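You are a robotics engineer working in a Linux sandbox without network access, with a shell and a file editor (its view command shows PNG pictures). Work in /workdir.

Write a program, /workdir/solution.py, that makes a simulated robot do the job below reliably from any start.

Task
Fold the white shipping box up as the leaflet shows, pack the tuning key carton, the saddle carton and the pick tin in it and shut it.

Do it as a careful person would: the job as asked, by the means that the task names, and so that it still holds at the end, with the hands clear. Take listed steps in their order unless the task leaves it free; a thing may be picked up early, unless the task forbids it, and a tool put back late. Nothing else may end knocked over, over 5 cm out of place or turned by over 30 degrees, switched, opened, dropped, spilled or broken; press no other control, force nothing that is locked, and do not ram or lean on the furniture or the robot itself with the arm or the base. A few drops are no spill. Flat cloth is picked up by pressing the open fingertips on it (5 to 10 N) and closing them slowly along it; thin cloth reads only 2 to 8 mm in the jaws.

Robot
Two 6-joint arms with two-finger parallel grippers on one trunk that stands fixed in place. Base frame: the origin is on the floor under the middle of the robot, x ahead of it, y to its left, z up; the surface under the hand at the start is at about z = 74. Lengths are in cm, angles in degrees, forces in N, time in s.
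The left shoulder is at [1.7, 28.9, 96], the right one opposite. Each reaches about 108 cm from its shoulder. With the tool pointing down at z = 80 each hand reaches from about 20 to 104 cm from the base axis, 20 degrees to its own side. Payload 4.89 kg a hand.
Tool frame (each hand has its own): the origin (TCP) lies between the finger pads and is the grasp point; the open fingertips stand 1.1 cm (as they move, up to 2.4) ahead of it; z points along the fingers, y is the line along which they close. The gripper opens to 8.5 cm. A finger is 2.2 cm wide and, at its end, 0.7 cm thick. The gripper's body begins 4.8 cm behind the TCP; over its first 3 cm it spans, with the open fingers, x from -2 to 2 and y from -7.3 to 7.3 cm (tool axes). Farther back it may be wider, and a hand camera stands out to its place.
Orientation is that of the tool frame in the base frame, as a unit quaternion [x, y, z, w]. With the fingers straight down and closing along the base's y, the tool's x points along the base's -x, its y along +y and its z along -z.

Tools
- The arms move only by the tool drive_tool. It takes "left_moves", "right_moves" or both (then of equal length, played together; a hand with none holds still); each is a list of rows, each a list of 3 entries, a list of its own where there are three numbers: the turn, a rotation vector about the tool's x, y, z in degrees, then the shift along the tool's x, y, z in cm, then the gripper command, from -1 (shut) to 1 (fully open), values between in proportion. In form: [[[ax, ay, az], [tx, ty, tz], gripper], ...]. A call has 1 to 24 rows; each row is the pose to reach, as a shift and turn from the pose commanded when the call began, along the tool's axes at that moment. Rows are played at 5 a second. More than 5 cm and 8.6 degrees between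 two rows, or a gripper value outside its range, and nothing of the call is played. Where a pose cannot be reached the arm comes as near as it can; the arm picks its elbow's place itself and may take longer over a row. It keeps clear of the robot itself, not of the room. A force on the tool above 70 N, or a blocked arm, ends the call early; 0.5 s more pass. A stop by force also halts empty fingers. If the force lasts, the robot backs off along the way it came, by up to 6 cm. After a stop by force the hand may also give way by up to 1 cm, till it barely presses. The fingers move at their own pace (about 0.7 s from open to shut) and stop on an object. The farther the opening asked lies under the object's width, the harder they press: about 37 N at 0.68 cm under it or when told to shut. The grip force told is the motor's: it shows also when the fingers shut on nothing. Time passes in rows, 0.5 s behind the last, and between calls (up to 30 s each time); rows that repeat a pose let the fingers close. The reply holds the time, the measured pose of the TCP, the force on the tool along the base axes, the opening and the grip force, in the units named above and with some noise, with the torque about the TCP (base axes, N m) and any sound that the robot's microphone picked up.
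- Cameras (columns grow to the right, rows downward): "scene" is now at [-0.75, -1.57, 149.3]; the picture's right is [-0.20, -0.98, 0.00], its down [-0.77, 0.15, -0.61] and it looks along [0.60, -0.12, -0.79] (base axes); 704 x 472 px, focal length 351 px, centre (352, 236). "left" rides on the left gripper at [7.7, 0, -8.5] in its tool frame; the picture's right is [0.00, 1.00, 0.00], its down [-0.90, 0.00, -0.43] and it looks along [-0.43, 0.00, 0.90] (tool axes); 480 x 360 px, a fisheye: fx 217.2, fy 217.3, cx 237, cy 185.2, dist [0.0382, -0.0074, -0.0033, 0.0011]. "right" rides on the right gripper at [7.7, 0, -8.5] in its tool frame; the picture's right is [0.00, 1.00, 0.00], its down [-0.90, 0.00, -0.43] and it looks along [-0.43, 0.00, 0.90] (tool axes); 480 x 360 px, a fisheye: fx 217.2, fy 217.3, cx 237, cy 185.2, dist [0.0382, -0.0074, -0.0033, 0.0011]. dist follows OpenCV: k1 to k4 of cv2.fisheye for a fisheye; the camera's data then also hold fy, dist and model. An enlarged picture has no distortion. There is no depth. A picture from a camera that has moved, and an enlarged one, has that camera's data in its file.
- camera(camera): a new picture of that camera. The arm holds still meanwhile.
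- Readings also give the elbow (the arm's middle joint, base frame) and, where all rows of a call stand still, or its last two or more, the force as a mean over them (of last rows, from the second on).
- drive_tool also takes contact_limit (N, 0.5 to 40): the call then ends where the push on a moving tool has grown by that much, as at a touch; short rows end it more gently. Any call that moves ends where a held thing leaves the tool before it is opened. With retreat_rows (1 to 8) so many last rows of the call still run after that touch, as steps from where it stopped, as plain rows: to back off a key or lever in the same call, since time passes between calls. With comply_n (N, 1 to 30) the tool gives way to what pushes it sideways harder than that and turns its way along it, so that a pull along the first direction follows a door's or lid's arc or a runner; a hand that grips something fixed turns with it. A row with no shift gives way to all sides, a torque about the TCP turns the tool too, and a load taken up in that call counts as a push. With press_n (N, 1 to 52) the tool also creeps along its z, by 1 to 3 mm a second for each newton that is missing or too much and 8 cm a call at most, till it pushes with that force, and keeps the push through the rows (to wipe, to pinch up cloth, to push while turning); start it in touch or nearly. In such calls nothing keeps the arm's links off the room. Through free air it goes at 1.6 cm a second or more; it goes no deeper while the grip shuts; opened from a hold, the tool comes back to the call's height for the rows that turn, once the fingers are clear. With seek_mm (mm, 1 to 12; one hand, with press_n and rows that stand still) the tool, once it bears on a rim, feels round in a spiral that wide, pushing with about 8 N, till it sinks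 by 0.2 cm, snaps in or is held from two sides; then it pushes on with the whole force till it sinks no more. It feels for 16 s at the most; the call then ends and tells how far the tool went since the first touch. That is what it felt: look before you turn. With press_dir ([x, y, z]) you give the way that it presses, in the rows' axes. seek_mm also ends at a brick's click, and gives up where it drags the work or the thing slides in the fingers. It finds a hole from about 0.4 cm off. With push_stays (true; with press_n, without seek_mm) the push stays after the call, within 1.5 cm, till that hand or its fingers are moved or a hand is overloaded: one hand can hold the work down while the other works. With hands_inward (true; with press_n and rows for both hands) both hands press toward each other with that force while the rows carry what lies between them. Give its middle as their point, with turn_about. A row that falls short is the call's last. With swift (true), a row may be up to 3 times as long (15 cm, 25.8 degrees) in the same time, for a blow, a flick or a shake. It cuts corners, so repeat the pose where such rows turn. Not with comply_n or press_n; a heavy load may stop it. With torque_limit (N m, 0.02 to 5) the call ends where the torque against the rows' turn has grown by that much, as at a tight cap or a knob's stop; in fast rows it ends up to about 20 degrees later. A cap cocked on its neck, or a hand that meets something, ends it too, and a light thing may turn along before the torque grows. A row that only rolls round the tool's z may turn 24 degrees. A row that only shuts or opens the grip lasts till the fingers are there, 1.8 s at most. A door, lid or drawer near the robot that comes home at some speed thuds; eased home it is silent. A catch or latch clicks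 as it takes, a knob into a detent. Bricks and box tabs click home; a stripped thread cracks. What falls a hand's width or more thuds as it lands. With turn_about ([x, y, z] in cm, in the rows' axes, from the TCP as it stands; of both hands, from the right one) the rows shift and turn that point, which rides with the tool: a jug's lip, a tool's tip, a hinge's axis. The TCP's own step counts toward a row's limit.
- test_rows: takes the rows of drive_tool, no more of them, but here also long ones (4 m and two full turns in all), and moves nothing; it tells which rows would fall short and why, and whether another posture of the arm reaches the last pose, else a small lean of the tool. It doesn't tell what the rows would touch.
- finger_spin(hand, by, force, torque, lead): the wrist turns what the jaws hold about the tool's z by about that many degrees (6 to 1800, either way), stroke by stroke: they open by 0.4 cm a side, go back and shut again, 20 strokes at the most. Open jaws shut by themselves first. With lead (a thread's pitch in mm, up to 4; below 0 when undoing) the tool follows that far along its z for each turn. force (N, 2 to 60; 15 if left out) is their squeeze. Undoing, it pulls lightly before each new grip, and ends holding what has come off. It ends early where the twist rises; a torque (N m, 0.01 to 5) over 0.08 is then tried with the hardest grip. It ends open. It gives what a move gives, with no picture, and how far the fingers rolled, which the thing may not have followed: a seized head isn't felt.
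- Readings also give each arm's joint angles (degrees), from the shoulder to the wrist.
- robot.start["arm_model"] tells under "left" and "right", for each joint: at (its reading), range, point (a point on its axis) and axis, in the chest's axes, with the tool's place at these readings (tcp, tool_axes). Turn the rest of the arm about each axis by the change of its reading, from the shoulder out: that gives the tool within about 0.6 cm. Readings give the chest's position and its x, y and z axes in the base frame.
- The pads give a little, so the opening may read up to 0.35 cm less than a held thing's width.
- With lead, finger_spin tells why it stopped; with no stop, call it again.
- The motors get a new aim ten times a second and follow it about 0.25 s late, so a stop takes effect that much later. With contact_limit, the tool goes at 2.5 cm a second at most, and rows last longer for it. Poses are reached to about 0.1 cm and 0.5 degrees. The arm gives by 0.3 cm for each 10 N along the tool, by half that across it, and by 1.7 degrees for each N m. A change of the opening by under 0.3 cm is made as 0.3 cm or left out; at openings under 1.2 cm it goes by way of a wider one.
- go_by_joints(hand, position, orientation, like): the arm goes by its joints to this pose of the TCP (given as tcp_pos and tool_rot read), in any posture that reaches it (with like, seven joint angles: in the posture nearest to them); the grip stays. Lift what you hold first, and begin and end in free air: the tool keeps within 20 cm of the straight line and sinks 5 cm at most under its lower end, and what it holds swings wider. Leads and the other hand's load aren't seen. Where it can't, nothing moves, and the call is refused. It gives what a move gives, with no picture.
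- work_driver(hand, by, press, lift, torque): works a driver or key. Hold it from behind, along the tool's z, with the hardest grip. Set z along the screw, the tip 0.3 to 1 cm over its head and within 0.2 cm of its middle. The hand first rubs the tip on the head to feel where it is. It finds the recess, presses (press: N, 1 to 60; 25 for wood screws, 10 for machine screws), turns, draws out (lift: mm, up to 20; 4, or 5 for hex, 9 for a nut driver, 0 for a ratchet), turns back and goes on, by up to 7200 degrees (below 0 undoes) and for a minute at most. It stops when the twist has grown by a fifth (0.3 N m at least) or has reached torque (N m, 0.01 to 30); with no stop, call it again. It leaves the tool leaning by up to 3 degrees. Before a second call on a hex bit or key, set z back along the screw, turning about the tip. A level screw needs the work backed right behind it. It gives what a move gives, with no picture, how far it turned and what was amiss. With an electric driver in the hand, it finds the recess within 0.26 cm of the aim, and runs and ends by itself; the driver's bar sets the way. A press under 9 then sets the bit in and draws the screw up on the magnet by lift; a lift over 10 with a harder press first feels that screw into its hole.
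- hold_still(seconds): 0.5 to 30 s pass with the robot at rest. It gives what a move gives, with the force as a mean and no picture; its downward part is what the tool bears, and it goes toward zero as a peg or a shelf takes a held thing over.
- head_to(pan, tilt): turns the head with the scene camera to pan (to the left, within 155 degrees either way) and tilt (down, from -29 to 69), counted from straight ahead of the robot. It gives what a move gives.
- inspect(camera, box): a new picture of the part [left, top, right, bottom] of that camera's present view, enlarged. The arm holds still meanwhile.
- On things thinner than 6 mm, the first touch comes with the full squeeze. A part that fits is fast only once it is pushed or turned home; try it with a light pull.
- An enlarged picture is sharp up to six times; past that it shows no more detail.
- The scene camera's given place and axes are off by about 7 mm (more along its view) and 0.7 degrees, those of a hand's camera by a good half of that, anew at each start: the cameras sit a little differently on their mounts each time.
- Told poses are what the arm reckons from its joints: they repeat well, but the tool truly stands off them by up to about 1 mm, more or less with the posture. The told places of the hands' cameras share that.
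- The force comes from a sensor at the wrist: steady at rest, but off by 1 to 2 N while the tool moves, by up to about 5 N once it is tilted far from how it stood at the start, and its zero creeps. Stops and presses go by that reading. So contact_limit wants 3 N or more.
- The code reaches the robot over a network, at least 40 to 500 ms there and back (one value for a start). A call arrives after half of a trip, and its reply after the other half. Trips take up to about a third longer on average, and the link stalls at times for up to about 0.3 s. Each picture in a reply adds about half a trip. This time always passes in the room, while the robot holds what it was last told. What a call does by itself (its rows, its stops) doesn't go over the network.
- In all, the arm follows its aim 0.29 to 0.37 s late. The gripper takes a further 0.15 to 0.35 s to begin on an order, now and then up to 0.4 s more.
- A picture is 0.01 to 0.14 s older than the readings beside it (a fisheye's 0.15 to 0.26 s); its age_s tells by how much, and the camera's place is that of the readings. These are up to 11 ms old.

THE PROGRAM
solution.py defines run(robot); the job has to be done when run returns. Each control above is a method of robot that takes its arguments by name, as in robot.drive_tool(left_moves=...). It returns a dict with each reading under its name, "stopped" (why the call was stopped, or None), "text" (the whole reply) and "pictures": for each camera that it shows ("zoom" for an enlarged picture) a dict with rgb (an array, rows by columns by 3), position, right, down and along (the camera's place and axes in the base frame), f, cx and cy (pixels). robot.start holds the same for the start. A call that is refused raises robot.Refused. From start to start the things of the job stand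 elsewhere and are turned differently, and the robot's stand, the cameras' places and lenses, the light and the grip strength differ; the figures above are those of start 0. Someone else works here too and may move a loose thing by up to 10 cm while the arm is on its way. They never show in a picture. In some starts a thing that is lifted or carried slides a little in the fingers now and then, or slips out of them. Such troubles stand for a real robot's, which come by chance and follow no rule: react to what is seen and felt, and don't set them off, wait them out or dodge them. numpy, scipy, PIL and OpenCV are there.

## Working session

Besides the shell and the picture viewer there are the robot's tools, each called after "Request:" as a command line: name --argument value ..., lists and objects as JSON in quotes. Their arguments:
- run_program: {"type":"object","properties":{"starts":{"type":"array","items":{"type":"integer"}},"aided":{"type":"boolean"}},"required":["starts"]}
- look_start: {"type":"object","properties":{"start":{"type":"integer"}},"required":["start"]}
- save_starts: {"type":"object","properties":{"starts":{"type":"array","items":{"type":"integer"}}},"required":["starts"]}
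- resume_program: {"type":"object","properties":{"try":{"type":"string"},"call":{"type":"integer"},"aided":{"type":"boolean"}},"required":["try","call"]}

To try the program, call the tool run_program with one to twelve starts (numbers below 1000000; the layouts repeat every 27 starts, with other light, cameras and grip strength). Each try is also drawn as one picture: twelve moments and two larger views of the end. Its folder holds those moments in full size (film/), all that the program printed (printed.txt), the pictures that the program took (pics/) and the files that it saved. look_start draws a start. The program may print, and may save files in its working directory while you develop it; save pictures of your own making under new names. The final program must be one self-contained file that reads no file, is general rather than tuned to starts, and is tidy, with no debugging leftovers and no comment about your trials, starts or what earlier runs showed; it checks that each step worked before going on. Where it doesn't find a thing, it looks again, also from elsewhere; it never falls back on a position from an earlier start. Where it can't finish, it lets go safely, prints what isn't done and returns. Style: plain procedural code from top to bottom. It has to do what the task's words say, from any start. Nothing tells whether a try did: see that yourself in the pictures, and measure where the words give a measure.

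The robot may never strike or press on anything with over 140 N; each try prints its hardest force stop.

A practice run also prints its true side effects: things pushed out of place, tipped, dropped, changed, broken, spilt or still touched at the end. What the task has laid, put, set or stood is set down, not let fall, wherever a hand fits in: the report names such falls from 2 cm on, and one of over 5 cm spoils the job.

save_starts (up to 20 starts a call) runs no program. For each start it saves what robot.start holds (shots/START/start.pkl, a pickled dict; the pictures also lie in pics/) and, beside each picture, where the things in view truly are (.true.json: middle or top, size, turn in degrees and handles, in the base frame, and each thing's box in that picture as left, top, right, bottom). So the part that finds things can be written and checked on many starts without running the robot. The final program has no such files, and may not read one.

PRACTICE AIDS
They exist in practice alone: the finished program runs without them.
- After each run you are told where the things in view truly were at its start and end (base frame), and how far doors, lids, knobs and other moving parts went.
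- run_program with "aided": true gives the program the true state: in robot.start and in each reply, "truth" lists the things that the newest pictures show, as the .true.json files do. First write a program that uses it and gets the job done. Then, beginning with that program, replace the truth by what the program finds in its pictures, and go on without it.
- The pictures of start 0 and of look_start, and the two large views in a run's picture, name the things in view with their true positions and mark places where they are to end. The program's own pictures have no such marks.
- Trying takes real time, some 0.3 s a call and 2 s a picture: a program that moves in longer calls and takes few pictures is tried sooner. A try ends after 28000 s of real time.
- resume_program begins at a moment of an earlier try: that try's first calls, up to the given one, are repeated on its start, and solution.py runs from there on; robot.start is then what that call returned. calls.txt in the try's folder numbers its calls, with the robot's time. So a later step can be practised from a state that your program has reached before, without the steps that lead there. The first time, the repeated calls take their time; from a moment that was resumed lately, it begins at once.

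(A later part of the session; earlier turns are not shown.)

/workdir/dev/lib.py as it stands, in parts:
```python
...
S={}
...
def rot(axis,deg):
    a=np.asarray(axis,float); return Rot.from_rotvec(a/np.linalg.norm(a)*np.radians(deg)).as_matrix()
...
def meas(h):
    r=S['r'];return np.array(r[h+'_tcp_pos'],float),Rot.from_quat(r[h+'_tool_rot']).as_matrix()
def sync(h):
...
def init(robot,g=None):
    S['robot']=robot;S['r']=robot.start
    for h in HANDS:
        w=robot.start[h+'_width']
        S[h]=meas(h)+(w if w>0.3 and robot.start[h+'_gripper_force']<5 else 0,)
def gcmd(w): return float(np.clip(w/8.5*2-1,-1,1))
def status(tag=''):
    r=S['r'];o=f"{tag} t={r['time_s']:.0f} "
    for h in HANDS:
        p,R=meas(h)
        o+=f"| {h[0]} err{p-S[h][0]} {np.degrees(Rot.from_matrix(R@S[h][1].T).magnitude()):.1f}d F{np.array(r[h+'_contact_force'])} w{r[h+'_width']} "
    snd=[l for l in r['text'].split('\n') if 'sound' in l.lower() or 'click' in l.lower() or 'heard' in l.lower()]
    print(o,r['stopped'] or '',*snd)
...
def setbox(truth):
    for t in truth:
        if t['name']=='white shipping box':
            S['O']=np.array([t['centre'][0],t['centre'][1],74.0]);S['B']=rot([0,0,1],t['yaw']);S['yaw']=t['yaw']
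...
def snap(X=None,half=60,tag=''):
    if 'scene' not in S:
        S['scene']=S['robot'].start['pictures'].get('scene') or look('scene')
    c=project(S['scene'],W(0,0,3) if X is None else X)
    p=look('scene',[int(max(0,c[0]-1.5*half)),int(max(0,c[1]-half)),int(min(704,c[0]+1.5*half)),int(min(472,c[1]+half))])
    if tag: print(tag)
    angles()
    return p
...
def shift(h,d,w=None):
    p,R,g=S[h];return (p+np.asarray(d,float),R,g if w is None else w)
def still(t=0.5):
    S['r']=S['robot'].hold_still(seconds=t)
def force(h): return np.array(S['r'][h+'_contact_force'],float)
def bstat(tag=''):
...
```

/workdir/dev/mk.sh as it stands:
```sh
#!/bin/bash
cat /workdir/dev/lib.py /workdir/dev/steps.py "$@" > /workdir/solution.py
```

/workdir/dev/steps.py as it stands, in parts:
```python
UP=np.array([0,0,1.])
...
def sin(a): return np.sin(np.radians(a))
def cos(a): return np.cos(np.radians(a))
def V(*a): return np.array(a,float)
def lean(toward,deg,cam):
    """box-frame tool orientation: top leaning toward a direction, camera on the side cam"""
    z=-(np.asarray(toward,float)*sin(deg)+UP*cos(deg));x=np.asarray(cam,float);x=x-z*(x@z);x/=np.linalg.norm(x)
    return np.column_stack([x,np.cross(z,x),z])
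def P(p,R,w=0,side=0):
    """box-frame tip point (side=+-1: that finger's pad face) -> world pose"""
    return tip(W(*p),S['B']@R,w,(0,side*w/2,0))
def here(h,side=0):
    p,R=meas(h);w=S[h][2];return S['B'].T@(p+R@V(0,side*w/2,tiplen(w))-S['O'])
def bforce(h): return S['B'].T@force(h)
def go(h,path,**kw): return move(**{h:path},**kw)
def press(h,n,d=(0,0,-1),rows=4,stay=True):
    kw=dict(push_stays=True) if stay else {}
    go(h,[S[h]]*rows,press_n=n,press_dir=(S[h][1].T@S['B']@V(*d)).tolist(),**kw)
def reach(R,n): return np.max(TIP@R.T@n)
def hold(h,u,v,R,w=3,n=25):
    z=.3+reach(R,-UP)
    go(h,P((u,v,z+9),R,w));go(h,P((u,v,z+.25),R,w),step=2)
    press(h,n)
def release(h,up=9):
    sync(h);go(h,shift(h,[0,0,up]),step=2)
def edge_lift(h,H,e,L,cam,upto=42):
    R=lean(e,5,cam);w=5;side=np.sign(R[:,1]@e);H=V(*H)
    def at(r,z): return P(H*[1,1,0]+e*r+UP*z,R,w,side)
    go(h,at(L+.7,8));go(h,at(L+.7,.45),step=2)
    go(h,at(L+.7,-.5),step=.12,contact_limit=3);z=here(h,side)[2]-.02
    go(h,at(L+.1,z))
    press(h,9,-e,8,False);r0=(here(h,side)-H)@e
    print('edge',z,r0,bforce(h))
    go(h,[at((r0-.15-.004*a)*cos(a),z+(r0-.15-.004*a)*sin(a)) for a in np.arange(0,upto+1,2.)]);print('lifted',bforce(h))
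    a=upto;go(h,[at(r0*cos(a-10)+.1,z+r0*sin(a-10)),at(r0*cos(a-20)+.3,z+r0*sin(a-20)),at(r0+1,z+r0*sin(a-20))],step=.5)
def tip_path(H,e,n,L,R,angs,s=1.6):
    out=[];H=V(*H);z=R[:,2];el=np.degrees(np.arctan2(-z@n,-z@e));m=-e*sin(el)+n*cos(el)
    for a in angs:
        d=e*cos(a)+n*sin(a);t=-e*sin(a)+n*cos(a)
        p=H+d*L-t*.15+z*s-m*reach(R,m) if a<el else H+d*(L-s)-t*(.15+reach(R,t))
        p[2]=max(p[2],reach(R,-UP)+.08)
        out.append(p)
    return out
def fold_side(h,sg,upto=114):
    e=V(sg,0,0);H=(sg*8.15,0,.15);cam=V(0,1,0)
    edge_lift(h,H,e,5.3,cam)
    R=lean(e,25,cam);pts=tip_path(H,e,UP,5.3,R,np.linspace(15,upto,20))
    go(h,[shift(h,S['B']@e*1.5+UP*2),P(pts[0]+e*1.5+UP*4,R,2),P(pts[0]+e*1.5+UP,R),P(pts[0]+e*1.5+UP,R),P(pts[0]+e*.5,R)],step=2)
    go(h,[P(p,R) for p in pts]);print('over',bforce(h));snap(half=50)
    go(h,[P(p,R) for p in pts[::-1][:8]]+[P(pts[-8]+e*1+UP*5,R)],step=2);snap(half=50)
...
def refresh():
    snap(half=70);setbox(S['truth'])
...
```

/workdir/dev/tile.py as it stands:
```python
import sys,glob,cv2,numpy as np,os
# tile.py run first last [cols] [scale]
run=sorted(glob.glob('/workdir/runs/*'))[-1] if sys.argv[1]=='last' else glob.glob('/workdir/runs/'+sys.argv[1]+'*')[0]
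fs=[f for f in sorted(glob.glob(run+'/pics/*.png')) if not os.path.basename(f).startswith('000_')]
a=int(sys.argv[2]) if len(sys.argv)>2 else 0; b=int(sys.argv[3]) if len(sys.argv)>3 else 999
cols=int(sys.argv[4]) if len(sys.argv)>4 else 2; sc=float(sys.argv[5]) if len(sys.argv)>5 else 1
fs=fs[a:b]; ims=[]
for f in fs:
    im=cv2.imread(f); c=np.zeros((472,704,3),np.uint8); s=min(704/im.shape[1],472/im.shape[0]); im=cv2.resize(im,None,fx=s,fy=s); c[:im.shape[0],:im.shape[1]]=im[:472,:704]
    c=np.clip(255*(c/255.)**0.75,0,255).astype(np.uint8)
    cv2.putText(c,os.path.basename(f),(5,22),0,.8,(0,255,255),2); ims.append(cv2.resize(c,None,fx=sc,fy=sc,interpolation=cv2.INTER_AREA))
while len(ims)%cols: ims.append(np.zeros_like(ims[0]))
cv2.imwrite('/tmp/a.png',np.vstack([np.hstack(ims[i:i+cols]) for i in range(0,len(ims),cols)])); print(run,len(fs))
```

Request:
resume_program --try "012_start1" --call 35 --aided true

```text
start 1: the program ran to its end; ended at 188 s after 31 calls; force stops 0; side effects: po box is still touched; picture: runs/013_start1/film.png
truly, at the start (base frame, cm): white shipping box middle [58.8, -9.7, 74.1], turned 172.0 degrees; tuning key carton middle [43.0, 4.2, 75.2], turned 114.0 degrees; white shipping box inside top [58.8, -9.9, 74.3], turned 172.0 degrees; saddle carton middle [67.4, 16.8, 75.0], turned 165.0 degrees; pick tin middle [78.7, 15.8, 74.9], turned -1.0 degrees; folded yellow t-shirt middle [55.2, 35.5, 77.1], turned -89.0 degrees; folded yellow t-shirt middle [55.5, 35.9, 75.0], turned -91.0 degrees; white shipping box inner wall middle [61.0, 6.4, 74.1], turned to -0.0 degrees (shut 90.0, open 0.0); white shipping box wall top middle [60.6, 3.5, 74.1], turned to -0.0 degrees (shut 90.0, open 0.0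); white shipping box back wall middle [57.5, -19.9, 74.1], turned to -0.0 degrees (shut 90.0, open 0.0); white shipping box right back ear middle [46.8, -18.4, 74.1], turned to 0.0 degrees (shut 90.0, open 0.0); white shipping box front wall middle [60.2, 0.5, 74.1], turned to -0.0 degrees (shut 90.0, open 0.0); white shipping box right front ear middle [49.5, 1.9, 74.1], turned to -0.0 degrees (shut 90.0, open 0.0); white shipping box lid middle [56.2, -29.6, 74.1], turned to 0.0 degrees (shut 90.0, open 0.0); white shipping box right lid wing middle [46.5, -28.7, 74.1], turned to 0.0 degrees (shut 90.0, open 0.0); white shipping box right side middle [48.1, -8.3, 74.1], turned to -0.0 degrees (shut 90.0, open 0.0)
truly, at the end (base frame, cm): white shipping box middle [51.6, -14.8, 74.1], turned 168.0 degrees; tuning key carton middle [42.2, 5.1, 75.2], turned 112.0 degrees; white shipping box inside top [51.5, -14.9, 74.3], turned 168.0 degrees; saddle carton middle [67.4, 16.8, 75.0], turned 165.0 degrees; pick tin middle [78.7, 15.8, 74.9], turned -1.0 degrees; white shipping box right side middle [43.5, -13.0, 76.8], turned to 88.7 degrees (shut 90.0, open 0.0); white shipping box left side middle [61.0, -16.8, 76.3], turned to 54.8 degrees (shut 90.0, open 0.0); white shipping box right back ear middle [39.7, -22.0, 76.8], turned to -38.6 degrees (shut 90.0, open 0.0); white shipping box front wall middle [53.7, -4.7, 74.1], turned to 0.0 degrees (shut 90.0, open 0.0); white shipping box left front ear middle [63.2, -6.8, 76.3], turned to 0.1 degrees (shut 90.0, open 0.0); white shipping box right front ear middle [43.8, -3.3, 76.8], turned to -38.6 degrees (shut 90.0, open 0.0); white shipping box wall top middle [54.4, -1.7, 74.2], turned to -0.0 degrees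 (shut 90.0, open 0.0); white shipping box back wall middle [49.4, -24.9, 74.1], turned to 0.0 degrees (shut 90.0, open 0.0); white shipping box left back ear middle [58.9, -26.8, 76.3], turned to 0.0 degrees (shut 90.0, open 0.0); white shipping box inner wall middle [55.0, 1.1, 74.2], turned to -0.0 degrees (shut 90.0, open 0.0); white shipping box right lid wing middle [37.8, -32.7, 74.2], turned to 0.0 degrees (shut 90.0, open 0.0)
truly, parts that move: white shipping box inner wall turns from 90 (shut) to 0 (open) degrees: -0 at the start, -0 to -0 on the way, -0 at the end; white shipping box wall top turns from 90 (shut) to 0 (open) degrees: -0 at the start, -0 to -0 on the way, -0 at the end; white shipping box back wall turns from 90 (shut) to 0 (open) degrees: -0 at the start, -0 to -0 on the way, 0 at the end; white shipping box right back ear turns from 90 (shut) to 0 (open) degrees: 0 at the start, -78 to 0 on the way, -38.6 at the end; white shipping box front wall turns from 90 (shut) to 0 (open) degrees: -0 at the start, -0 to 0.1 on the way, 0 at the end; white shipping box right front ear turns from 90 (shut) to 0 (open) degrees: -0 at the start, -78.1 to 0.3 on the way, -38.6 at the end; white shipping box lid turns from 90 (shut) to 0 (open) degrees: 0 at the start, 0 to 0 on the way, -0 at the end; white shipping box right lid wing turns from 90 (shut) to 0 (open) degrees: 0 at the start, 0 to 0 on the way, 0 at the end
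    box [51.4, -14.7, 74.1] yaw 167.0 tilt 0 left side=55 right side=54 
110 over [3.29 0.86 0.1 ] [7.68 1.49 4.31]
    box [51.4, -14.7, 74.1] yaw 168.0 tilt 0 right side=110 left side=55 
    box [51.4, -14.7, 74.1] yaw 168.0 tilt 0 right side=60 left side=55 
110 over [ 3.76  1.07 -0.4 ] [7.6  1.47 4.27]
    box [51.4, -14.7, 74.1] yaw 168.0 tilt 0 right side=111 left side=55 
waited [2.14 1.42 1.3 ]
    box [51.5, -14.7, 74.1] yaw 168.0 tilt 0 right side=65 left side=55 
130 over [3.17 0.94 0.2 ] [6.09 1.45 3.71]
    box [51.5, -14.7, 74.1] yaw 168.0 tilt 0 right side=130 left side=55 
    box [51.5, -14.7, 74.1] yaw 168.0 tilt 0 right side=71 left side=55 
150 over [10.14  1.42  6.6 ] [5.12 1.49 2.68]
    box [51.5, -14.8, 74.1] yaw 168.0 tilt 0 right side=146 left side=55 right back ear=-25 right front ear=-25 
    box [51.6, -14.8, 74.1] yaw 168.0 tilt 0 right side=80 left side=55 right back ear=-10 right front ear=-10 
172 over [10.35  2.29 15.4 ] [4.44 1.48 1.56]
    box [51.6, -14.8, 74.1] yaw 168.0 tilt 0 right side=161 right back ear=-78 left side=55 right front ear=-78 
    box [51.6, -14.8, 74.1] yaw 168.0 tilt 0 right side=89 left side=55 right back ear=-39 right front ear=-39 
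    box [51.6, -14.8, 74.1] yaw 168.0 tilt 0 right side=89 left side=55 right back ear=-39 right front ear=-39
```

```bash
cd /workdir
cat > dev/e.py <<'EOF'
def run(robot):
    init(robot);S['left']=S['left'][:2]+(3,);S['O']=V(51.4,-14.7,74);S['B']=rot(UP,167)
    release('left',8)
    go('right',[P((-12,10,16),lean(V(0,1,0),0,V(0,1,0)),0),P((14,10,16),lean(V(0,1,0),0,V(0,1,0)),0)])
    hold('left',-2,0,lean(V(0,-1,0),40,V(0,1,0)),w=0);refresh()
    e=V(1,0,0);H=(8.15,0,.15);R=lean(e,15,e)
    go('right',P((14,3,10),R))
    def fold(a0,a1,wait):
        pts=tip_path(H,e,UP,5.3,R,np.linspace(a0,a1,16),1.3)
        go('right',[P(p+V(0,1.5,0),R) for p in pts]+[P(pts[-1]+V(0,1.5,0),R)]*2);print(a1,'over',bforce('right'),here('right'));snap(half=50)
        for i in range(wait): still(15)
        print('waited',wait*15,bforce('right'))
        go('right',[P(p+V(0,1.5,0),R) for p in pts[::-1]]);snap(half=50)
    fold(45,135,0);fold(45,135,0);fold(45,135,1);fold(45,135,2);fold(45,135,4);fold(45,135,8)
    still(30);snap(half=50)
    go('right',P((14,3,10),R))
    e=V(0,1,0);n=V(-1,0,0);H=V(8.15,7.3,1.3)
    def at(a): 
        t=-e*sin(a)+n*cos(a);R=lean(-t,12,rot(UP,a*.5)@V(1,0,0)) if a<90 else lean(V(0,1,0),12,rot(UP,a*.5)@V(1,0,0))
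        return P(H+(e*cos(a)+n*sin(a))*4.3-t*(.15+reach(R,t)),R)
    p=at(-20);go('right',[(p[0]+UP*7,)+p[1:],p],step=2)
    for a in (90,130,160):
        go('right',[at(b) for b in np.linspace(0,a,20)]);print('over',bforce('right'));snap(half=50)
        go('right',[at(b) for b in np.linspace(a,0,20)]);snap(half=50)
EOF
dev/mk.sh dev/e.py
```

```text
(no output)
```

Request:
resume_program --try "012_start1" --call 35 --aided true

```text
start 1: the program ran to its end; ended at 446 s after 63 calls; force stops 0; side effects: po box is still touched; picture: runs/014_start1/film.png
truly, at the start (base frame, cm): white shipping box middle [58.8, -9.7, 74.1], turned 172.0 degrees; tuning key carton middle [43.0, 4.2, 75.2], turned 114.0 degrees; white shipping box inside top [58.8, -9.9, 74.3], turned 172.0 degrees; saddle carton middle [67.4, 16.8, 75.0], turned 165.0 degrees; pick tin middle [78.7, 15.8, 74.9], turned -1.0 degrees; folded yellow t-shirt middle [55.2, 35.5, 77.1], turned -89.0 degrees; folded yellow t-shirt middle [55.5, 35.9, 75.0], turned -91.0 degrees; white shipping box inner wall middle [61.0, 6.4, 74.1], turned to -0.0 degrees (shut 90.0, open 0.0); white shipping box wall top middle [60.6, 3.5, 74.1], turned to -0.0 degrees (shut 90.0, open 0.0); white shipping box back wall middle [57.5, -19.9, 74.1], turned to -0.0 degrees (shut 90.0, open 0.0); white shipping box right back ear middle [46.8, -18.4, 74.1], turned to 0.0 degrees (shut 90.0, open 0.0); white shipping box front wall middle [60.2, 0.5, 74.1], turned to -0.0 degrees (shut 90.0, open 0.0); white shipping box right front ear middle [49.5, 1.9, 74.1], turned to -0.0 degrees (shut 90.0, open 0.0); white shipping box lid middle [56.2, -29.6, 74.1], turned to 0.0 degrees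 (shut 90.0, open 0.0); white shipping box right lid wing middle [46.5, -28.7, 74.1], turned to 0.0 degrees (shut 90.0, open 0.0); white shipping box right side middle [48.1, -8.3, 74.1], turned to -0.0 degrees (shut 90.0, open 0.0)
truly, at the end (base frame, cm): white shipping box middle [51.6, -14.8, 74.1], turned 168.0 degrees; tuning key carton middle [42.2, 5.1, 75.2], turned 112.0 degrees; white shipping box inside top [51.6, -15.0, 74.3], turned 168.0 degrees; saddle carton middle [67.4, 16.8, 75.0], turned 165.0 degrees; pick tin middle [78.7, 15.8, 74.9], turned -1.0 degrees; white shipping box right back ear middle [43.1, -21.7, 77.7], turned to 66.3 degrees (shut 90.0, open 0.0); white shipping box left side middle [61.1, -16.8, 76.3], turned to 54.8 degrees (shut 90.0, open 0.0); white shipping box front wall middle [53.8, -4.7, 74.1], turned to -0.0 degrees (shut 90.0, open 0.0); white shipping box right lid wing middle [37.9, -32.8, 74.2], turned to 0.0 degrees (shut 90.0, open 0.0); white shipping box back wall middle [49.5, -24.9, 74.1], turned to 0.0 degrees (shut 90.0, open 0.0); white shipping box right side middle [42.5, -12.9, 76.6], turned to 64.4 degrees (shut 90.0, open 0.0); white shipping box left front ear middle [63.2, -6.8, 76.3], turned to 0.1 degrees (shut 90.0, open 0.0); white shipping box wall top middle [54.4, -1.8, 74.2], turned to -0.0 degrees (shut 90.0, open 0.0); white shipping box lid middle [47.5, -34.5, 74.2], turned to -0.0 degrees (shut 90.0, open 0.0); white shipping box left back ear middle [59.0, -26.8, 76.3], turned to 0.0 degrees (shut 90.0, open 0.0); white shipping box right front ear middle [44.6, -2.8, 76.5], turned to -1.3 degrees (shut 90.0, open 0.0)
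truly, parts that move: white shipping box inner wall turns from 90 (shut) to 0 (open) degrees: -0 at the start, -0 to -0 on the way, 0 at the end; white shipping box wall top turns from 90 (shut) to 0 (open) degrees: -0 at the start, -0 to -0 on the way, -0 at the end; white shipping box back wall turns from 90 (shut) to 0 (open) degrees: -0 at the start, -0 to -0 on the way, 0 at the end; white shipping box right back ear turns from 90 (shut) to 0 (open) degrees: 0 at the start, -1.6 to 161 on the way, 66.3 at the end; white shipping box front wall turns from 90 (shut) to 0 (open) degrees: -0 at the start, -0 to 0.1 on the way, -0 at the end; white shipping box right front ear turns from 90 (shut) to 0 (open) degrees: -0 at the start, -1.6 to 0.3 on the way, -1.3 at the end; white shipping box lid turns from 90 (shut) to 0 (open) degrees: 0 at the start, 0 to 0 on the way, -0 at the end; white shipping box right lid wing turns from 90 (shut) to 0 (open) degrees: 0 at the start, 0 to 0 on the way, 0 at the end
53 0.71 1.2 ] [5.81 1.46 3.5 ]
    box [51.4, -14.7, 74.1] yaw 168.0 tilt 0 right side=135 left side=55 
waited 0 [3.53 0.71 1.2 ]
    box [51.4, -14.7, 74.1] yaw 168.0 tilt 0 right side=71 left side=55 
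135 over [3.43 1.61 1.6 ] [5.77 1.48 3.43]
    box [51.4, -14.7, 74.1] yaw 168.0 tilt 0 right side=135 left side=55 right back ear=-2 right front ear=-2 
waited 0 [3.43 1.61 1.6 ]
    box [51.4, -14.7, 74.1] yaw 168.0 tilt 0 right side=76 left side=55 right back ear=-1 right front ear=-1 
135 over [3.59 0.01 1.3 ] [5.8  1.47 3.4 ]
    box [51.5, -14.7, 74.1] yaw 168.0 tilt 0 right side=135 left side=55 right back ear=-1 right front ear=-2 
waited 15 [1.95 0.45 1.5 ]
    box [51.5, -14.7, 74.1] yaw 168.0 tilt 0 right side=80 left side=55 right back ear=-1 right front ear=-1 
135 over [2.65 0.51 0.8 ] [5.78 1.46 3.39]
    box [51.5, -14.7, 74.1] yaw 168.0 tilt 0 right side=135 left side=55 right back ear=-1 right front ear=-1 
waited 30 [0.97 1.56 2.  ]
    box [51.6, -14.8, 74.1] yaw 168.0 tilt 0 right side=80 left side=55 right back ear=-1 right front ear=-1 
135 over [2.19 1.63 0.7 ] [5.77 1.47 3.4 ]
    box [51.6, -14.8, 74.1] yaw 168.0 tilt 0 right side=134 left side=55 right back ear=-1 right front ear=-1 
waited 60 [1.19 1.51 1.6 ]
    box [51.6, -14.8, 74.1] yaw 168.0 tilt 0 right side=80 left side=55 right back ear=-1 right front ear=-1 
135 over [2.56 0.49 0.5 ] [5.77 1.46 3.41]
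    box [51.6, -14.8, 74.1] yaw 168.0 tilt 0 right side=134 left side=55 right back ear=-1 right front ear=-1 
waited 120 [1.77 1.23 1.3 ]
    box [51.6, -14.8, 74.1] yaw 168.0 tilt 0 right side=80 left side=55 right back ear=-1 right front ear=-1 
    box [51.6, -14.8, 74.1] yaw 168.0 tilt 0 right side=80 left side=55 right back ear=-1 right front ear=-1 
over [1.28 1.12 0.  ]
    box [51.6, -14.8, 74.1] yaw 168.0 tilt 0 right back ear=95 left side=55 right side=82 right front ear=-1 
    box [51.6, -14.8, 74.1] yaw 168.0 tilt 0 right back ear=48 left side=55 right side=79 right front ear=-1 
over [0.71 0.47 0.3 ]
    box [51.6, -14.8, 74.1] yaw 168.0 tilt 0 right back ear=135 right side=77 left side=55 right front ear=-1 
    box [51.6, -14.8, 74.1] yaw 168.0 tilt 0 right back ear=71 left side=55 right side=76 right front ear=-1 
over [ 0.34  0.28 -0.1 ]
    box [51.6, -14.8, 74.1] yaw 168.0 tilt 0 right back ear=161 right side=71 left side=55 right front ear=-1 
    box [51.6, -14.8, 74.1] yaw 168.0 tilt 0 right back ear=66 left side=55 right side=64 right front ear=-1
```

```bash
cd /workdir
python3 dev/tile.py last -6 999 3 0.66
```

```text
/workdir/runs/014_start1 6
```

View /tmp/a.png

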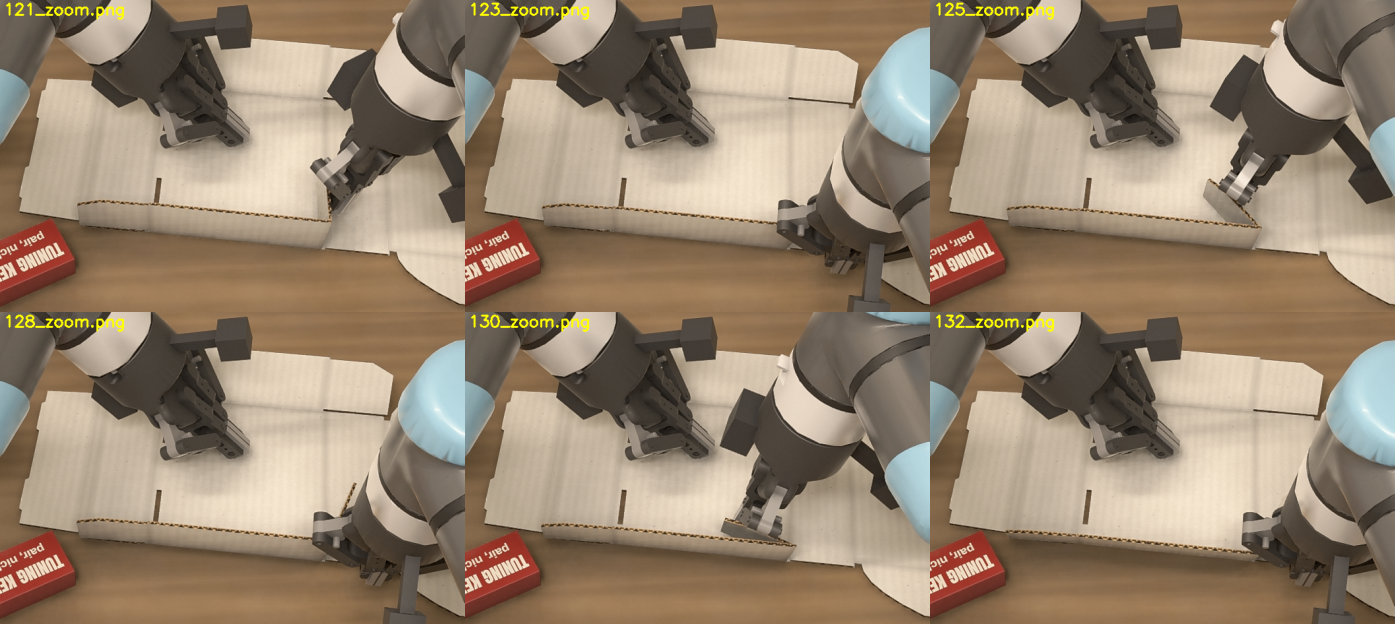

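```bash
cd /workdir
cat > dev/e.py <<'EOF'
def run(robot):
    init(robot);setbox(robot.start['truth'])
    def test(name,R,w,side,n,d,step=1.5,use=True):
        z=.3+reach(R,-UP)*(side==0)
        go('right',P((0,5,z+3),R,w,side));go('right',P((0,5,z+.3),R,w,side),step=2);press('right',n,stay=False)
        o=S['O'].copy();kw=dict(press_n=n,press_dir=(S['right'][1].T@V(0,0,-1)).tolist()) if use else {}
        p0=meas('right')[0]
        if not use: go('right',shift('right',[0,0,-.03*n]))
        go('right',shift('right',d),step=step,**kw);f=force('right');p1=meas('right')[0];release('right',12);refresh()
        print(name,'F',f,'hand',p1-p0,'box',S['O']-o)
    R0=lean(V(0,1,0),0,V(1,0,0))
    test('vert 20',R0,8.5,0,20,V(0,-4,0))
    test('pad corner',lean(V(0,1,0),10,V(1,0,0)),8.5,-np.sign(R0[1,1]),8,V(-4,0,0))
    test('lean30',lean(V(1,0,0),20,V(1,0,0)),8.5,0,8,V(4,0,0))
    test('vert 3',R0,8.5,0,3,V(0,4,0))
    test('vert 8 slow',R0,8.5,0,8,V(0,-4,0),.3)
    test('vert 8 shut',R0,0,0,8,V(0,3,0))
EOF
dev/mk.sh dev/e.py
```

```text
(no output)
```

Request:
run_program --starts '[1]' --aided true

```text
start 1: the program ran to its end; ended at 50 s after 36 calls; force stops 0; side effects: none; picture: runs/015_start1/film.png
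truly, at the start (base frame, cm): white shipping box middle [58.8, -9.7, 74.1], turned 172.0 degrees; tuning key carton middle [43.0, 4.2, 75.2], turned 114.0 degrees; white shipping box inside top [58.8, -9.9, 74.3], turned 172.0 degrees; saddle carton middle [67.4, 16.8, 75.0], turned 165.0 degrees; pick tin middle [78.7, 15.8, 74.9], turned -1.0 degrees; folded yellow t-shirt middle [55.2, 35.5, 77.1], turned -89.0 degrees; folded yellow t-shirt middle [55.5, 35.9, 75.0], turned -91.0 degrees; white shipping box inner wall middle [61.0, 6.4, 74.1], turned to -0.0 degrees (shut 90.0, open 0.0); white shipping box wall top middle [60.6, 3.5, 74.1], turned to -0.0 degrees (shut 90.0, open 0.0); white shipping box back wall middle [57.5, -19.9, 74.1], turned to -0.0 degrees (shut 90.0, open 0.0); white shipping box right back ear middle [46.8, -18.4, 74.1], turned to 0.0 degrees (shut 90.0, open 0.0); white shipping box front wall middle [60.2, 0.5, 74.1], turned to -0.0 degrees (shut 90.0, open 0.0); white shipping box right front ear middle [49.5, 1.9, 74.1], turned to -0.0 degrees (shut 90.0, open 0.0); white shipping box lid middle [56.2, -29.6, 74.1], turned to 0.0 degrees (shut 90.0, open 0.0); white shipping box right lid wing middle [46.5, -28.7, 74.1], turned to 0.0 degrees (shut 90.0, open 0.0); white shipping box right side middle [48.1, -8.3, 74.1], turned to -0.0 degrees (shut 90.0, open 0.0)
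truly, at the end (base frame, cm): white shipping box middle [60.4, -11.8, 74.2], turned 169.0 degrees; tuning key carton middle [42.6, 4.5, 75.2], turned 115.0 degrees; white shipping box inside top [60.4, -12.0, 74.3], turned 169.0 degrees; saddle carton middle [67.4, 16.8, 75.0], turned 165.0 degrees; pick tin middle [78.7, 15.8, 74.9], turned -1.0 degrees; white shipping box back wall middle [58.5, -22.0, 74.2], turned to -0.0 degrees (shut 90.0, open 0.0); white shipping box right side middle [49.8, -9.8, 74.2], turned to 0.0 degrees (shut 90.0, open 0.0); white shipping box left side middle [71.0, -13.8, 74.2], turned to 0.0 degrees (shut 90.0, open 0.0); white shipping box right back ear middle [47.9, -19.9, 74.2], turned to 0.0 degrees (shut 90.0, open 0.0); white shipping box left back ear middle [69.1, -23.9, 74.2], turned to 0.1 degrees (shut 90.0, open 0.0); white shipping box front wall middle [62.3, -1.7, 74.2], turned to 0.0 degrees (shut 90.0, open 0.0); white shipping box lid middle [56.6, -31.6, 74.1], turned to -0.0 degrees (shut 90.0, open 0.0); white shipping box wall top middle [62.9, 1.3, 74.2], turned to 0.0 degrees (shut 90.0, open 0.0); white shipping box right front ear middle [51.7, 0.3, 74.2], turned to 0.2 degrees (shut 90.0, open 0.0); white shipping box left front ear middle [72.9, -3.8, 74.2], turned to 0.0 degrees (shut 90.0, open 0.0); white shipping box right lid wing middle [47.0, -30.1, 74.2], turned to 0.1 degrees (shut 90.0, open 0.0)
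truly, parts that move: white shipping box inner wall turns from 90 (shut) to 0 (open) degrees: -0 at the start, -0 to -0 on the way, 0 at the end; white shipping box wall top turns from 90 (shut) to 0 (open) degrees: -0 at the start, -0 to -0 on the way, 0 at the end; white shipping box back wall turns from 90 (shut) to 0 (open) degrees: -0 at the start, -0 to -0 on the way, -0 at the end; white shipping box right back ear turns from 90 (shut) to 0 (open) degrees: 0 at the start, 0 to 0 on the way, 0 at the end; white shipping box front wall turns from 90 (shut) to 0 (open) degrees: -0 at the start, -0 to -0 on the way, 0 at the end; white shipping box right front ear turns from 90 (shut) to 0 (open) degrees: -0 at the start, -0 to 0.2 on the way, 0.2 at the end; white shipping box lid turns from 90 (shut) to 0 (open) degrees: 0 at the start, 0 to 0 on the way, -0 at the end; white shipping box right lid wing turns from 90 (shut) to 0 (open) degrees: 0 at the start, 0 to 0.1 on the way, 0.1 at the end
    box [59.0, -12.8, 74.2] yaw 173.0 tilt 0 
vert 20 F [ 0.3  6.2 15.8] hand [ 0.19 -3.82 -0.07] box [ 0.2 -3.1  0. ]
    box [56.8, -12.3, 74.2] yaw 169.0 tilt 0 
pad corner F [2.2 0.2 5.1] hand [-3.83  0.12 -0.1 ] box [-2.2  0.5  0. ]
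    box [60.2, -12.3, 74.2] yaw 169.0 tilt 0 
lean30 F [-4.1 -0.7  7.4] hand [ 3.88 -0.02  0.  ] box [3.4 0.  0. ]
    box [60.2, -11.1, 74.2] yaw 169.0 tilt 0 
vert 3 F [ 0.3 -1.5  3.2] hand [-0.01  4.01  0.  ] box [0.  1.2 0. ]
    box [60.3, -14.2, 74.2] yaw 169.0 tilt 0 
vert 8 slow F [-0.7  3.3  6. ] hand [ 0.   -3.87 -0.04] box [ 0.1 -3.1  0. ]
    box [60.4, -11.8, 74.2] yaw 169.0 tilt 0 
vert 8 shut F [ 0.7 -3.2  6.6] hand [0.08 2.91 0.03] box [0.1 2.4 0. ]
```

```bash
cd /workdir
cat > dev/dry.py <<'EOF'
import sys,pickle,numpy as np
from scipy.spatial.transform import Rotation as Rot
ST=pickle.load(open('/workdir/shots/0/start.pkl','rb'))
J=[0,1,3,4,5,6]
def rv(a,t):
    K=np.array([[0,-a[2],a[1]],[a[2],0,-a[0]],[-a[1],a[0],0]]);return np.eye(3)+np.sin(t)*K+(1-np.cos(t))*K@K
class Arm:
    def __init__(s,h):
        m=ST['arm_model'][h];s.q0=np.radians(np.array(m['at'])[J]);s.q=s.q0.copy();s.rng=np.radians(np.array(m['range'])[J])
        s.pt=np.array(m['point'])[J]+[0,0,96];s.ax=np.array(m['axis'])[J];s.ax/=np.linalg.norm(s.ax,axis=1)[:,None]
        s.tcp=np.array(m['tcp'])+[0,0,96];s.R0=Rot.from_matrix(np.array(m['tool_axes']).T).as_matrix();s.w=8.5
    def fk(s,q):
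        R=np.eye(3);t=np.zeros(3);P=[];A=[]
        for i in range(6):
            P.append(R@s.pt[i]+t);A.append(R@s.ax[i]);r=rv(s.ax[i],q[i]-s.q0[i]);t=t+R@(s.pt[i]-r@s.pt[i]);R=R@r
        return R@s.tcp+t,R@s.R0,np.array(P),np.array(A)
    def ik(s,p,Rt,q=None):
        q=(s.q if q is None else q).copy()
        for it in range(60):
            x,R,P,A=s.fk(q);e=np.r_[p-x,20*Rot.from_matrix(Rt@R.T).as_rotvec()]
            if e@e<1e-4: break
            Jm=np.vstack([np.cross(A,x-P).T,20*A.T]);d=np.linalg.solve(Jm.T@Jm+.5*np.eye(6),Jm.T@e);q=np.clip(q+d*min(1,.3/np.abs(d).max()),s.rng[:,0],s.rng[:,1])
        return q,np.sqrt(e@e)
    def balls(s):
        x,R,P,A=s.fk(s.q);o=[];names=[]
        def seg(n,a,b,r,k):
            for t in np.linspace(0,1,k): o.append(np.r_[a+(b-a)*t,r]);names.append(n)
        d=(P[3]-P[2]);seg('fore',P[2],P[3],4.3,12);u=(P[4]-P[3])/12.7;seg('w1',P[3]-u*2,P[4],4.2,6)
        w=x-R[:,2]*24.2;v=(w-P[4])/10;seg('w2',P[4]-v*2,w,4.2,5);seg('w3',w-R[:,2]*2,x-R[:,2]*11,4.2,7)
        hw=s.w/2;tl=np.sqrt(5.75**2-(hw-.57)**2)-3.3
        T=lambda a,b,c:x+R@np.array([a,b,c])
        for g in(-1,1):
            for xx in(-.6,.6): seg('pad',T(xx,g*(hw+.3),tl-.45),T(xx,g*(hw+.3),tl-4),.5,6)
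            seg('fol',T(0,g*(hw+.8),tl-4.6),T(0,g*(hw+2.2),tl-5.3),1.1,2)
            k=(5.69+.55*hw/4.25,-6.5-2.5*hw/4.25);seg('knu',T(0,g*(hw+2.2),tl-5.3),T(0,g*(k[0]-.3),k[1]),1.,5)
            for xx in(-1.1,1.1): seg('link',T(xx,g*(hw+.7),tl-4.5),T(xx,g*1.3,-7.7),.9,5)
        seg('cam',T(7.9,0,-9.6),T(8.3,0,-10.6),2.0,2);seg('stalk',T(3,0,-11.5),T(7,0,-11),.8,4)
        return np.array(o),names
class Refused(Exception): pass
class Dry:
    Refused=Refused
    def __init__(s,box,quiet=False):
        s.a={h:Arm(h) for h in('left','right')};s.t=0;s.box=box;s.n=0;s.start=s.rep();s.start['pictures']=ST['pictures'];s.worst={};s.log=[]
    def rep(s,stopped=None):
        r=dict(stopped=stopped,text='',time_s=s.t,truth=[dict(name='white shipping box',centre=[s.box[0],s.box[1],74.1],yaw=s.box[2],tilt=0)])
        for h,a in s.a.items():
            x,R,_,_=a.fk(a.q);r[h+'_tcp_pos']=x;r[h+'_tool_rot']=Rot.from_matrix(R).as_quat();r[h+'_contact_force']=[0,0,0];r[h+'_width']=a.w;r[h+'_gripper_force']=0
            r[h+'_joint angles']=np.insert(np.degrees(a.q),2,0);r[h+'_wrist_torque']=[0,0,0]
        return r
    def where(s):
        import traceback
        return '>'.join(f'{f.name}:{f.lineno}' for f in traceback.extract_stack() if 'solution' in f.filename and f.name not in('move','go','run'))
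    def note(s,kind,val,txt):
        k=(kind,s.where())
        if k not in s.worst or val<s.worst[k][0]: s.worst[k]=(val,txt)
    def drive_tool(s,left_moves=None,right_moves=None,**kw):
        M={h:m for h,m in(('left',left_moves),('right',right_moves)) if m};T0={h:s.a[h].fk(s.a[h].q)[:2] for h in M};s.t+=.8;s.n+=1
        for i in range(len(next(iter(M.values())))):
            s.t+=.2
            for h in M:
                r,t,g=M[h][i];a=s.a[h];p=T0[h][0]+T0[h][1]@t;R=T0[h][1]@Rot.from_rotvec(np.radians(r)).as_matrix()
                a.q,e=a.ik(p,R);a.w=(g+1)*4.25;q=np.degrees(a.q)
                if e>.1: s.note('IK '+h,-e,f'{np.round(q)} at {np.round(p)}')
                m=np.degrees(np.minimum(a.q-a.rng[:,0],a.rng[:,1]-a.q));m[4]=min(m[4],abs(q[4])-5,175-abs(q[4]))
                if m.min()<8: s.note('lim '+h,m.min(),f'{np.round(q)}')
            (A,na),(B,nb)=s.a['left'].balls(),s.a['right'].balls()
            d=np.linalg.norm(A[:,None,:3]-B[None,:,:3],axis=2)-A[:,None,3]-B[None,:,3];k=np.unravel_index(d.argmin(),d.shape)
            if d[k]<2: s.note('arms',d[k],f'L {na[k[0]]} R {nb[k[1]]}')
            for h,X,n in(('left',A,na),('right',B,nb)):
                z=X[:,2]-X[:,3]-74;z[np.array(n)=='pad']=9;k=z.argmin()
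                if z[k]<1: s.note('table '+h,z[k],n[k])
                if 'contact_limit' in kw and h in M and (X[:,2]-X[:,3]).min()<73.98: return s.rep('touch')
        return s.rep()
    def hold_still(s,seconds): s.t+=seconds;return s.rep()
    def camera(s,camera,box=None):
        r=s.rep();r['pictures']={camera:ST['pictures'][camera]};return r
    inspect=camera
    def head_to(s,**k): return s.rep()
if __name__=='__main__':
    import io,contextlib
    sys.path.insert(0,'/workdir');import solution
    v=[float(x) for x in sys.argv[1:]]
    for box in zip(v[0::3],v[1::3],v[2::3]):
        d=Dry(box);solution.S.clear();solution.DRY=True
        with contextlib.redirect_stdout(io.StringIO()): solution.run(d)
        print(box,f't={d.t:.0f} calls={d.n}')
        for k,(a,b) in d.worst.items(): print(f'   {k[0]} {a:.1f} {b} @{k[1]}')
EOF
python3 - <<'EOF'
s=open('dev/steps.py').read()
i=s.index('def fold_side');
s=s[:i]+'''def fold_side(h,sg,upto=143):
    e=V(sg,0,0);H=(sg*8.15,0,.15);cam=V(0,1,0)
    edge_lift(h,H,e,5.3,cam)
    R=lean(e,18,cam);p0=tip_path(H,e,UP,5.3,R,[15])[0]
    go(h,[shift(h,S['B']@e*1+UP*2),P(p0+e*1.5+UP*4,R,2),P(p0+e*1.5+UP,R)],step=2)
    refresh()
    def at(a):
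        R=lean(e,np.interp(a,[60,130],[18,30]),cam);return P(tip_path(H,e,UP,5.3,R,[a],1.4)[0],R)
    go(h,[P(p0+e*.8,R)]+[at(a) for a in np.linspace(15,upto,20)]+[at(upto)]*3);print('over',bforce(h));still(4);snap(half=50)
    go(h,[at(a) for a in np.linspace(upto,70,8)]+[(at(70)[0]+UP*6,)+at(70)[1:]],step=2);refresh()
def fold_ear(h,su,sv,upto=147):
    e=V(0,sv,0);n=V(-su,0,0);H=V(su*8.15,sv*7.3,2.6);R=lean(e,6,e);side=np.sign(R[:,1]@n)
    def at(a,dz=0,w=None):
        # the inner finger's section is 0.72 (u) x 2.2 (v); its pad faces the wall
        d=e*cos(a)+n*sin(a);t=-e*sin(a)+n*cos(a)
        c=[n*x+e*y for x in(0,.72) for y in(-1.1,1.1)];k=max(c,key=lambda q:q@t+1e-3*q@d)
        p=H+d*(4.0+(k@d if a<100 else 0)*.5)-t*.15-(k@t)*t-(k@d)*d*(a>=100)
        p=H+d*4.2-t*(.15+k@t)-d*((n*.36)@d)
        gap=(p-H)@n+.15
        return P(p+UP*dz,R,w or np.interp(a,[60,110],[6.2,max(gap,2.5)]),side)
    go(h,at(-22,7));go(h,[at(-22)],step=2)
    go(h,[at(a) for a in np.linspace(-10,upto,21)]+[at(upto)]*3);print('over',bforce(h),S['r'][h+'_width']);still(3);snap(half=50)
    go(h,[at(a) for a in np.linspace(upto,65,8)]+[at(65,7)],step=2);snap(half=50)
def refresh():
    snap(half=70);setbox(S['truth'])
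def drag(h,poses):
    R=lean(V(0,1,0),0,V(1,0,0))
    go(h,P((0,5,8),R,8.5));go(h,P((0,5,.55),R,8.5),step=2);press(h,12,stay=False)
    p=S['B'].T@(S[h][0]-S['O']);path=[]
    for x,y,a in poses:
        B=rot(UP,a);path.append((V(x,y,74)+B@p,B@R,8.5))
    go(h,path,step=1.5,turn=4,press_n=12);release(h)
def upright(sv=1): return lean(V(0,sv,0),0,V(0,sv,0))
def park(h):
    sv=1 if h=='right' else -1
    go(h,[shift(h,[0,0,max(0,88-S[h][0][2])]),P((0,sv*24,20),lean(V(0,sv,0),0,V(1,0,0)),S[h][2])])
def sides():
    go('right',P((12,12,14),upright(),5))
    hold('left',-2,0,lean(V(0,-1,0),37,V(0,1,0)),0,35)
    fold_side('right',1)
    go('right',[P((14,16,14),upright(),5),P((-12,16,14),upright(),5)]);release('left',1)
    go('left',P((2,0,2),lean(V(0,-1,0),37,V(0,1,0)),0));hold('left',2,0,lean(V(0,-1,0),37,V(0,1,0)),0,35,1)
    fold_side('right',-1)
def back_ears():
    release('left',1);hold('left',0,-4,lean(V(0,-1,0),37,V(0,1,0)),1.5,25,1)
    fold_ear('right',-1,1);fold_ear('right',1,1)
    park('right');release('left');park('left')
def front_ears():
    go('left',P((0,-20,14),upright(-1),5))
    hold('right',0,2.5,lean(V(0,1,0),20,V(0,1,0)),1.5,25)
    fold_ear('left',-1,-1);fold_ear('left',1,-1)
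'''
s=s.replace('''def hold(h,u,v,R,w=3,n=25):
    z=.3+reach(R,-UP)
    go(h,P((u,v,z+9),R,w));go(h,P((u,v,z+.25),R,w),step=2)''','''def hold(h,u,v,R,w=3,n=25,up=9):
    z=.3+reach(R,-UP)
    go(h,P((u,v,z+up),R,w));go(h,P((u,v,z+.25),R,w),step=2)''')
open('dev/steps.py','w').write(s)
EOF
cat > dev/e.py <<'EOF'
DRY=False
def run(robot):
    init(robot);setbox(robot.start['truth'])
    if not DRY: drag('right',[(58.8,-18,168),(49,-20,165)])
    refresh()
    sides();back_ears();front_ears();bstat()
EOF
dev/mk.sh dev/e.py; time python3 dev/dry.py 50 -18 165 45 -32 165 45 -12 165 60 -32 165
```

```text
(50.0, -18.0, 165.0) t=164 calls=57
(45.0, -32.0, 165.0) t=165 calls=57
   lim right 6.4 [  0.   8. 158. 171.  91. -75.] @sides:192>fold_side:155>edge_lift:138
   lim right 6.2 [  0.  10. 158. 172.  91. -75.] @sides:192>fold_side:155>edge_lift:139
   lim right 6.9 [  0.  10. 157. 172.  91. -75.] @sides:192>fold_side:155>edge_lift:140
   lim right 6.9 [  0.  10. 157. 172.  91. -75.] @sides:192>fold_side:155>edge_lift:141>press:127
   lim right 7.1 [  0.  10. 157. 172.  91. -75.] @sides:192>fold_side:155>edge_lift:143
   lim right 6.6 [  1.   3. 157. 165.  91. -74.] @sides:192>fold_side:155>edge_lift:144
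   lim right 0.0 [  8.  -2. 164. 181.  97. -68.] @sides:192>fold_side:157
   IK right -4.3 [  8.  16. 164. 200.  97. -68.] at [ 30. -28.  77.] @sides:192>fold_side:157
   lim right 0.6 [  8.  20. 163. 204.  97. -68.] @sides:192>fold_side:161
   arms 0.2 L fol R pad @sides:192>fold_side:161
   lim right 4.6 [  5.   9. 159. 190.  96. -71.] @sides:192>fold_side:162
   arms 0.2 L fol R pad @sides:192>fold_side:162
   lim right 6.9 [ -4. -21. 157. 155.  92. -79.] @sides:193
   lim right 0.0 [ -36.  -25.  164.  137.   84. -111.] @back_ears:198>fold_ear:173
   IK right -3.0 [ -36.  -18.  164.  147.   84. -111.] at [ 29. -39.  78.] @back_ears:198>fold_ear:173
   lim right 1.2 [ -36.  -15.  163.  148.   84. -112.] @back_ears:198>fold_ear:174
(45.0, -12.0, 165.0) t=164 calls=57
(60.0, -32.0, 165.0) t=164 calls=57
   IK left -30.6 [ 34.  93.   2.  64.  84. -71.] at [ 76. -25.  85.] @front_ears:203>fold_ear:173
   lim left 0.0 [ 34.  88.   2.  73.  85. -71.] @front_ears:203>fold_ear:173
   table left -16.5 fol @front_ears:203>fold_ear:173
   table left -15.9 fol @front_ears:203>fold_ear:174
   table left -13.5 fol @front_ears:203>fold_ear:175
real	0m4.862s
user	0m4.934s
sys	0m0.064s
```

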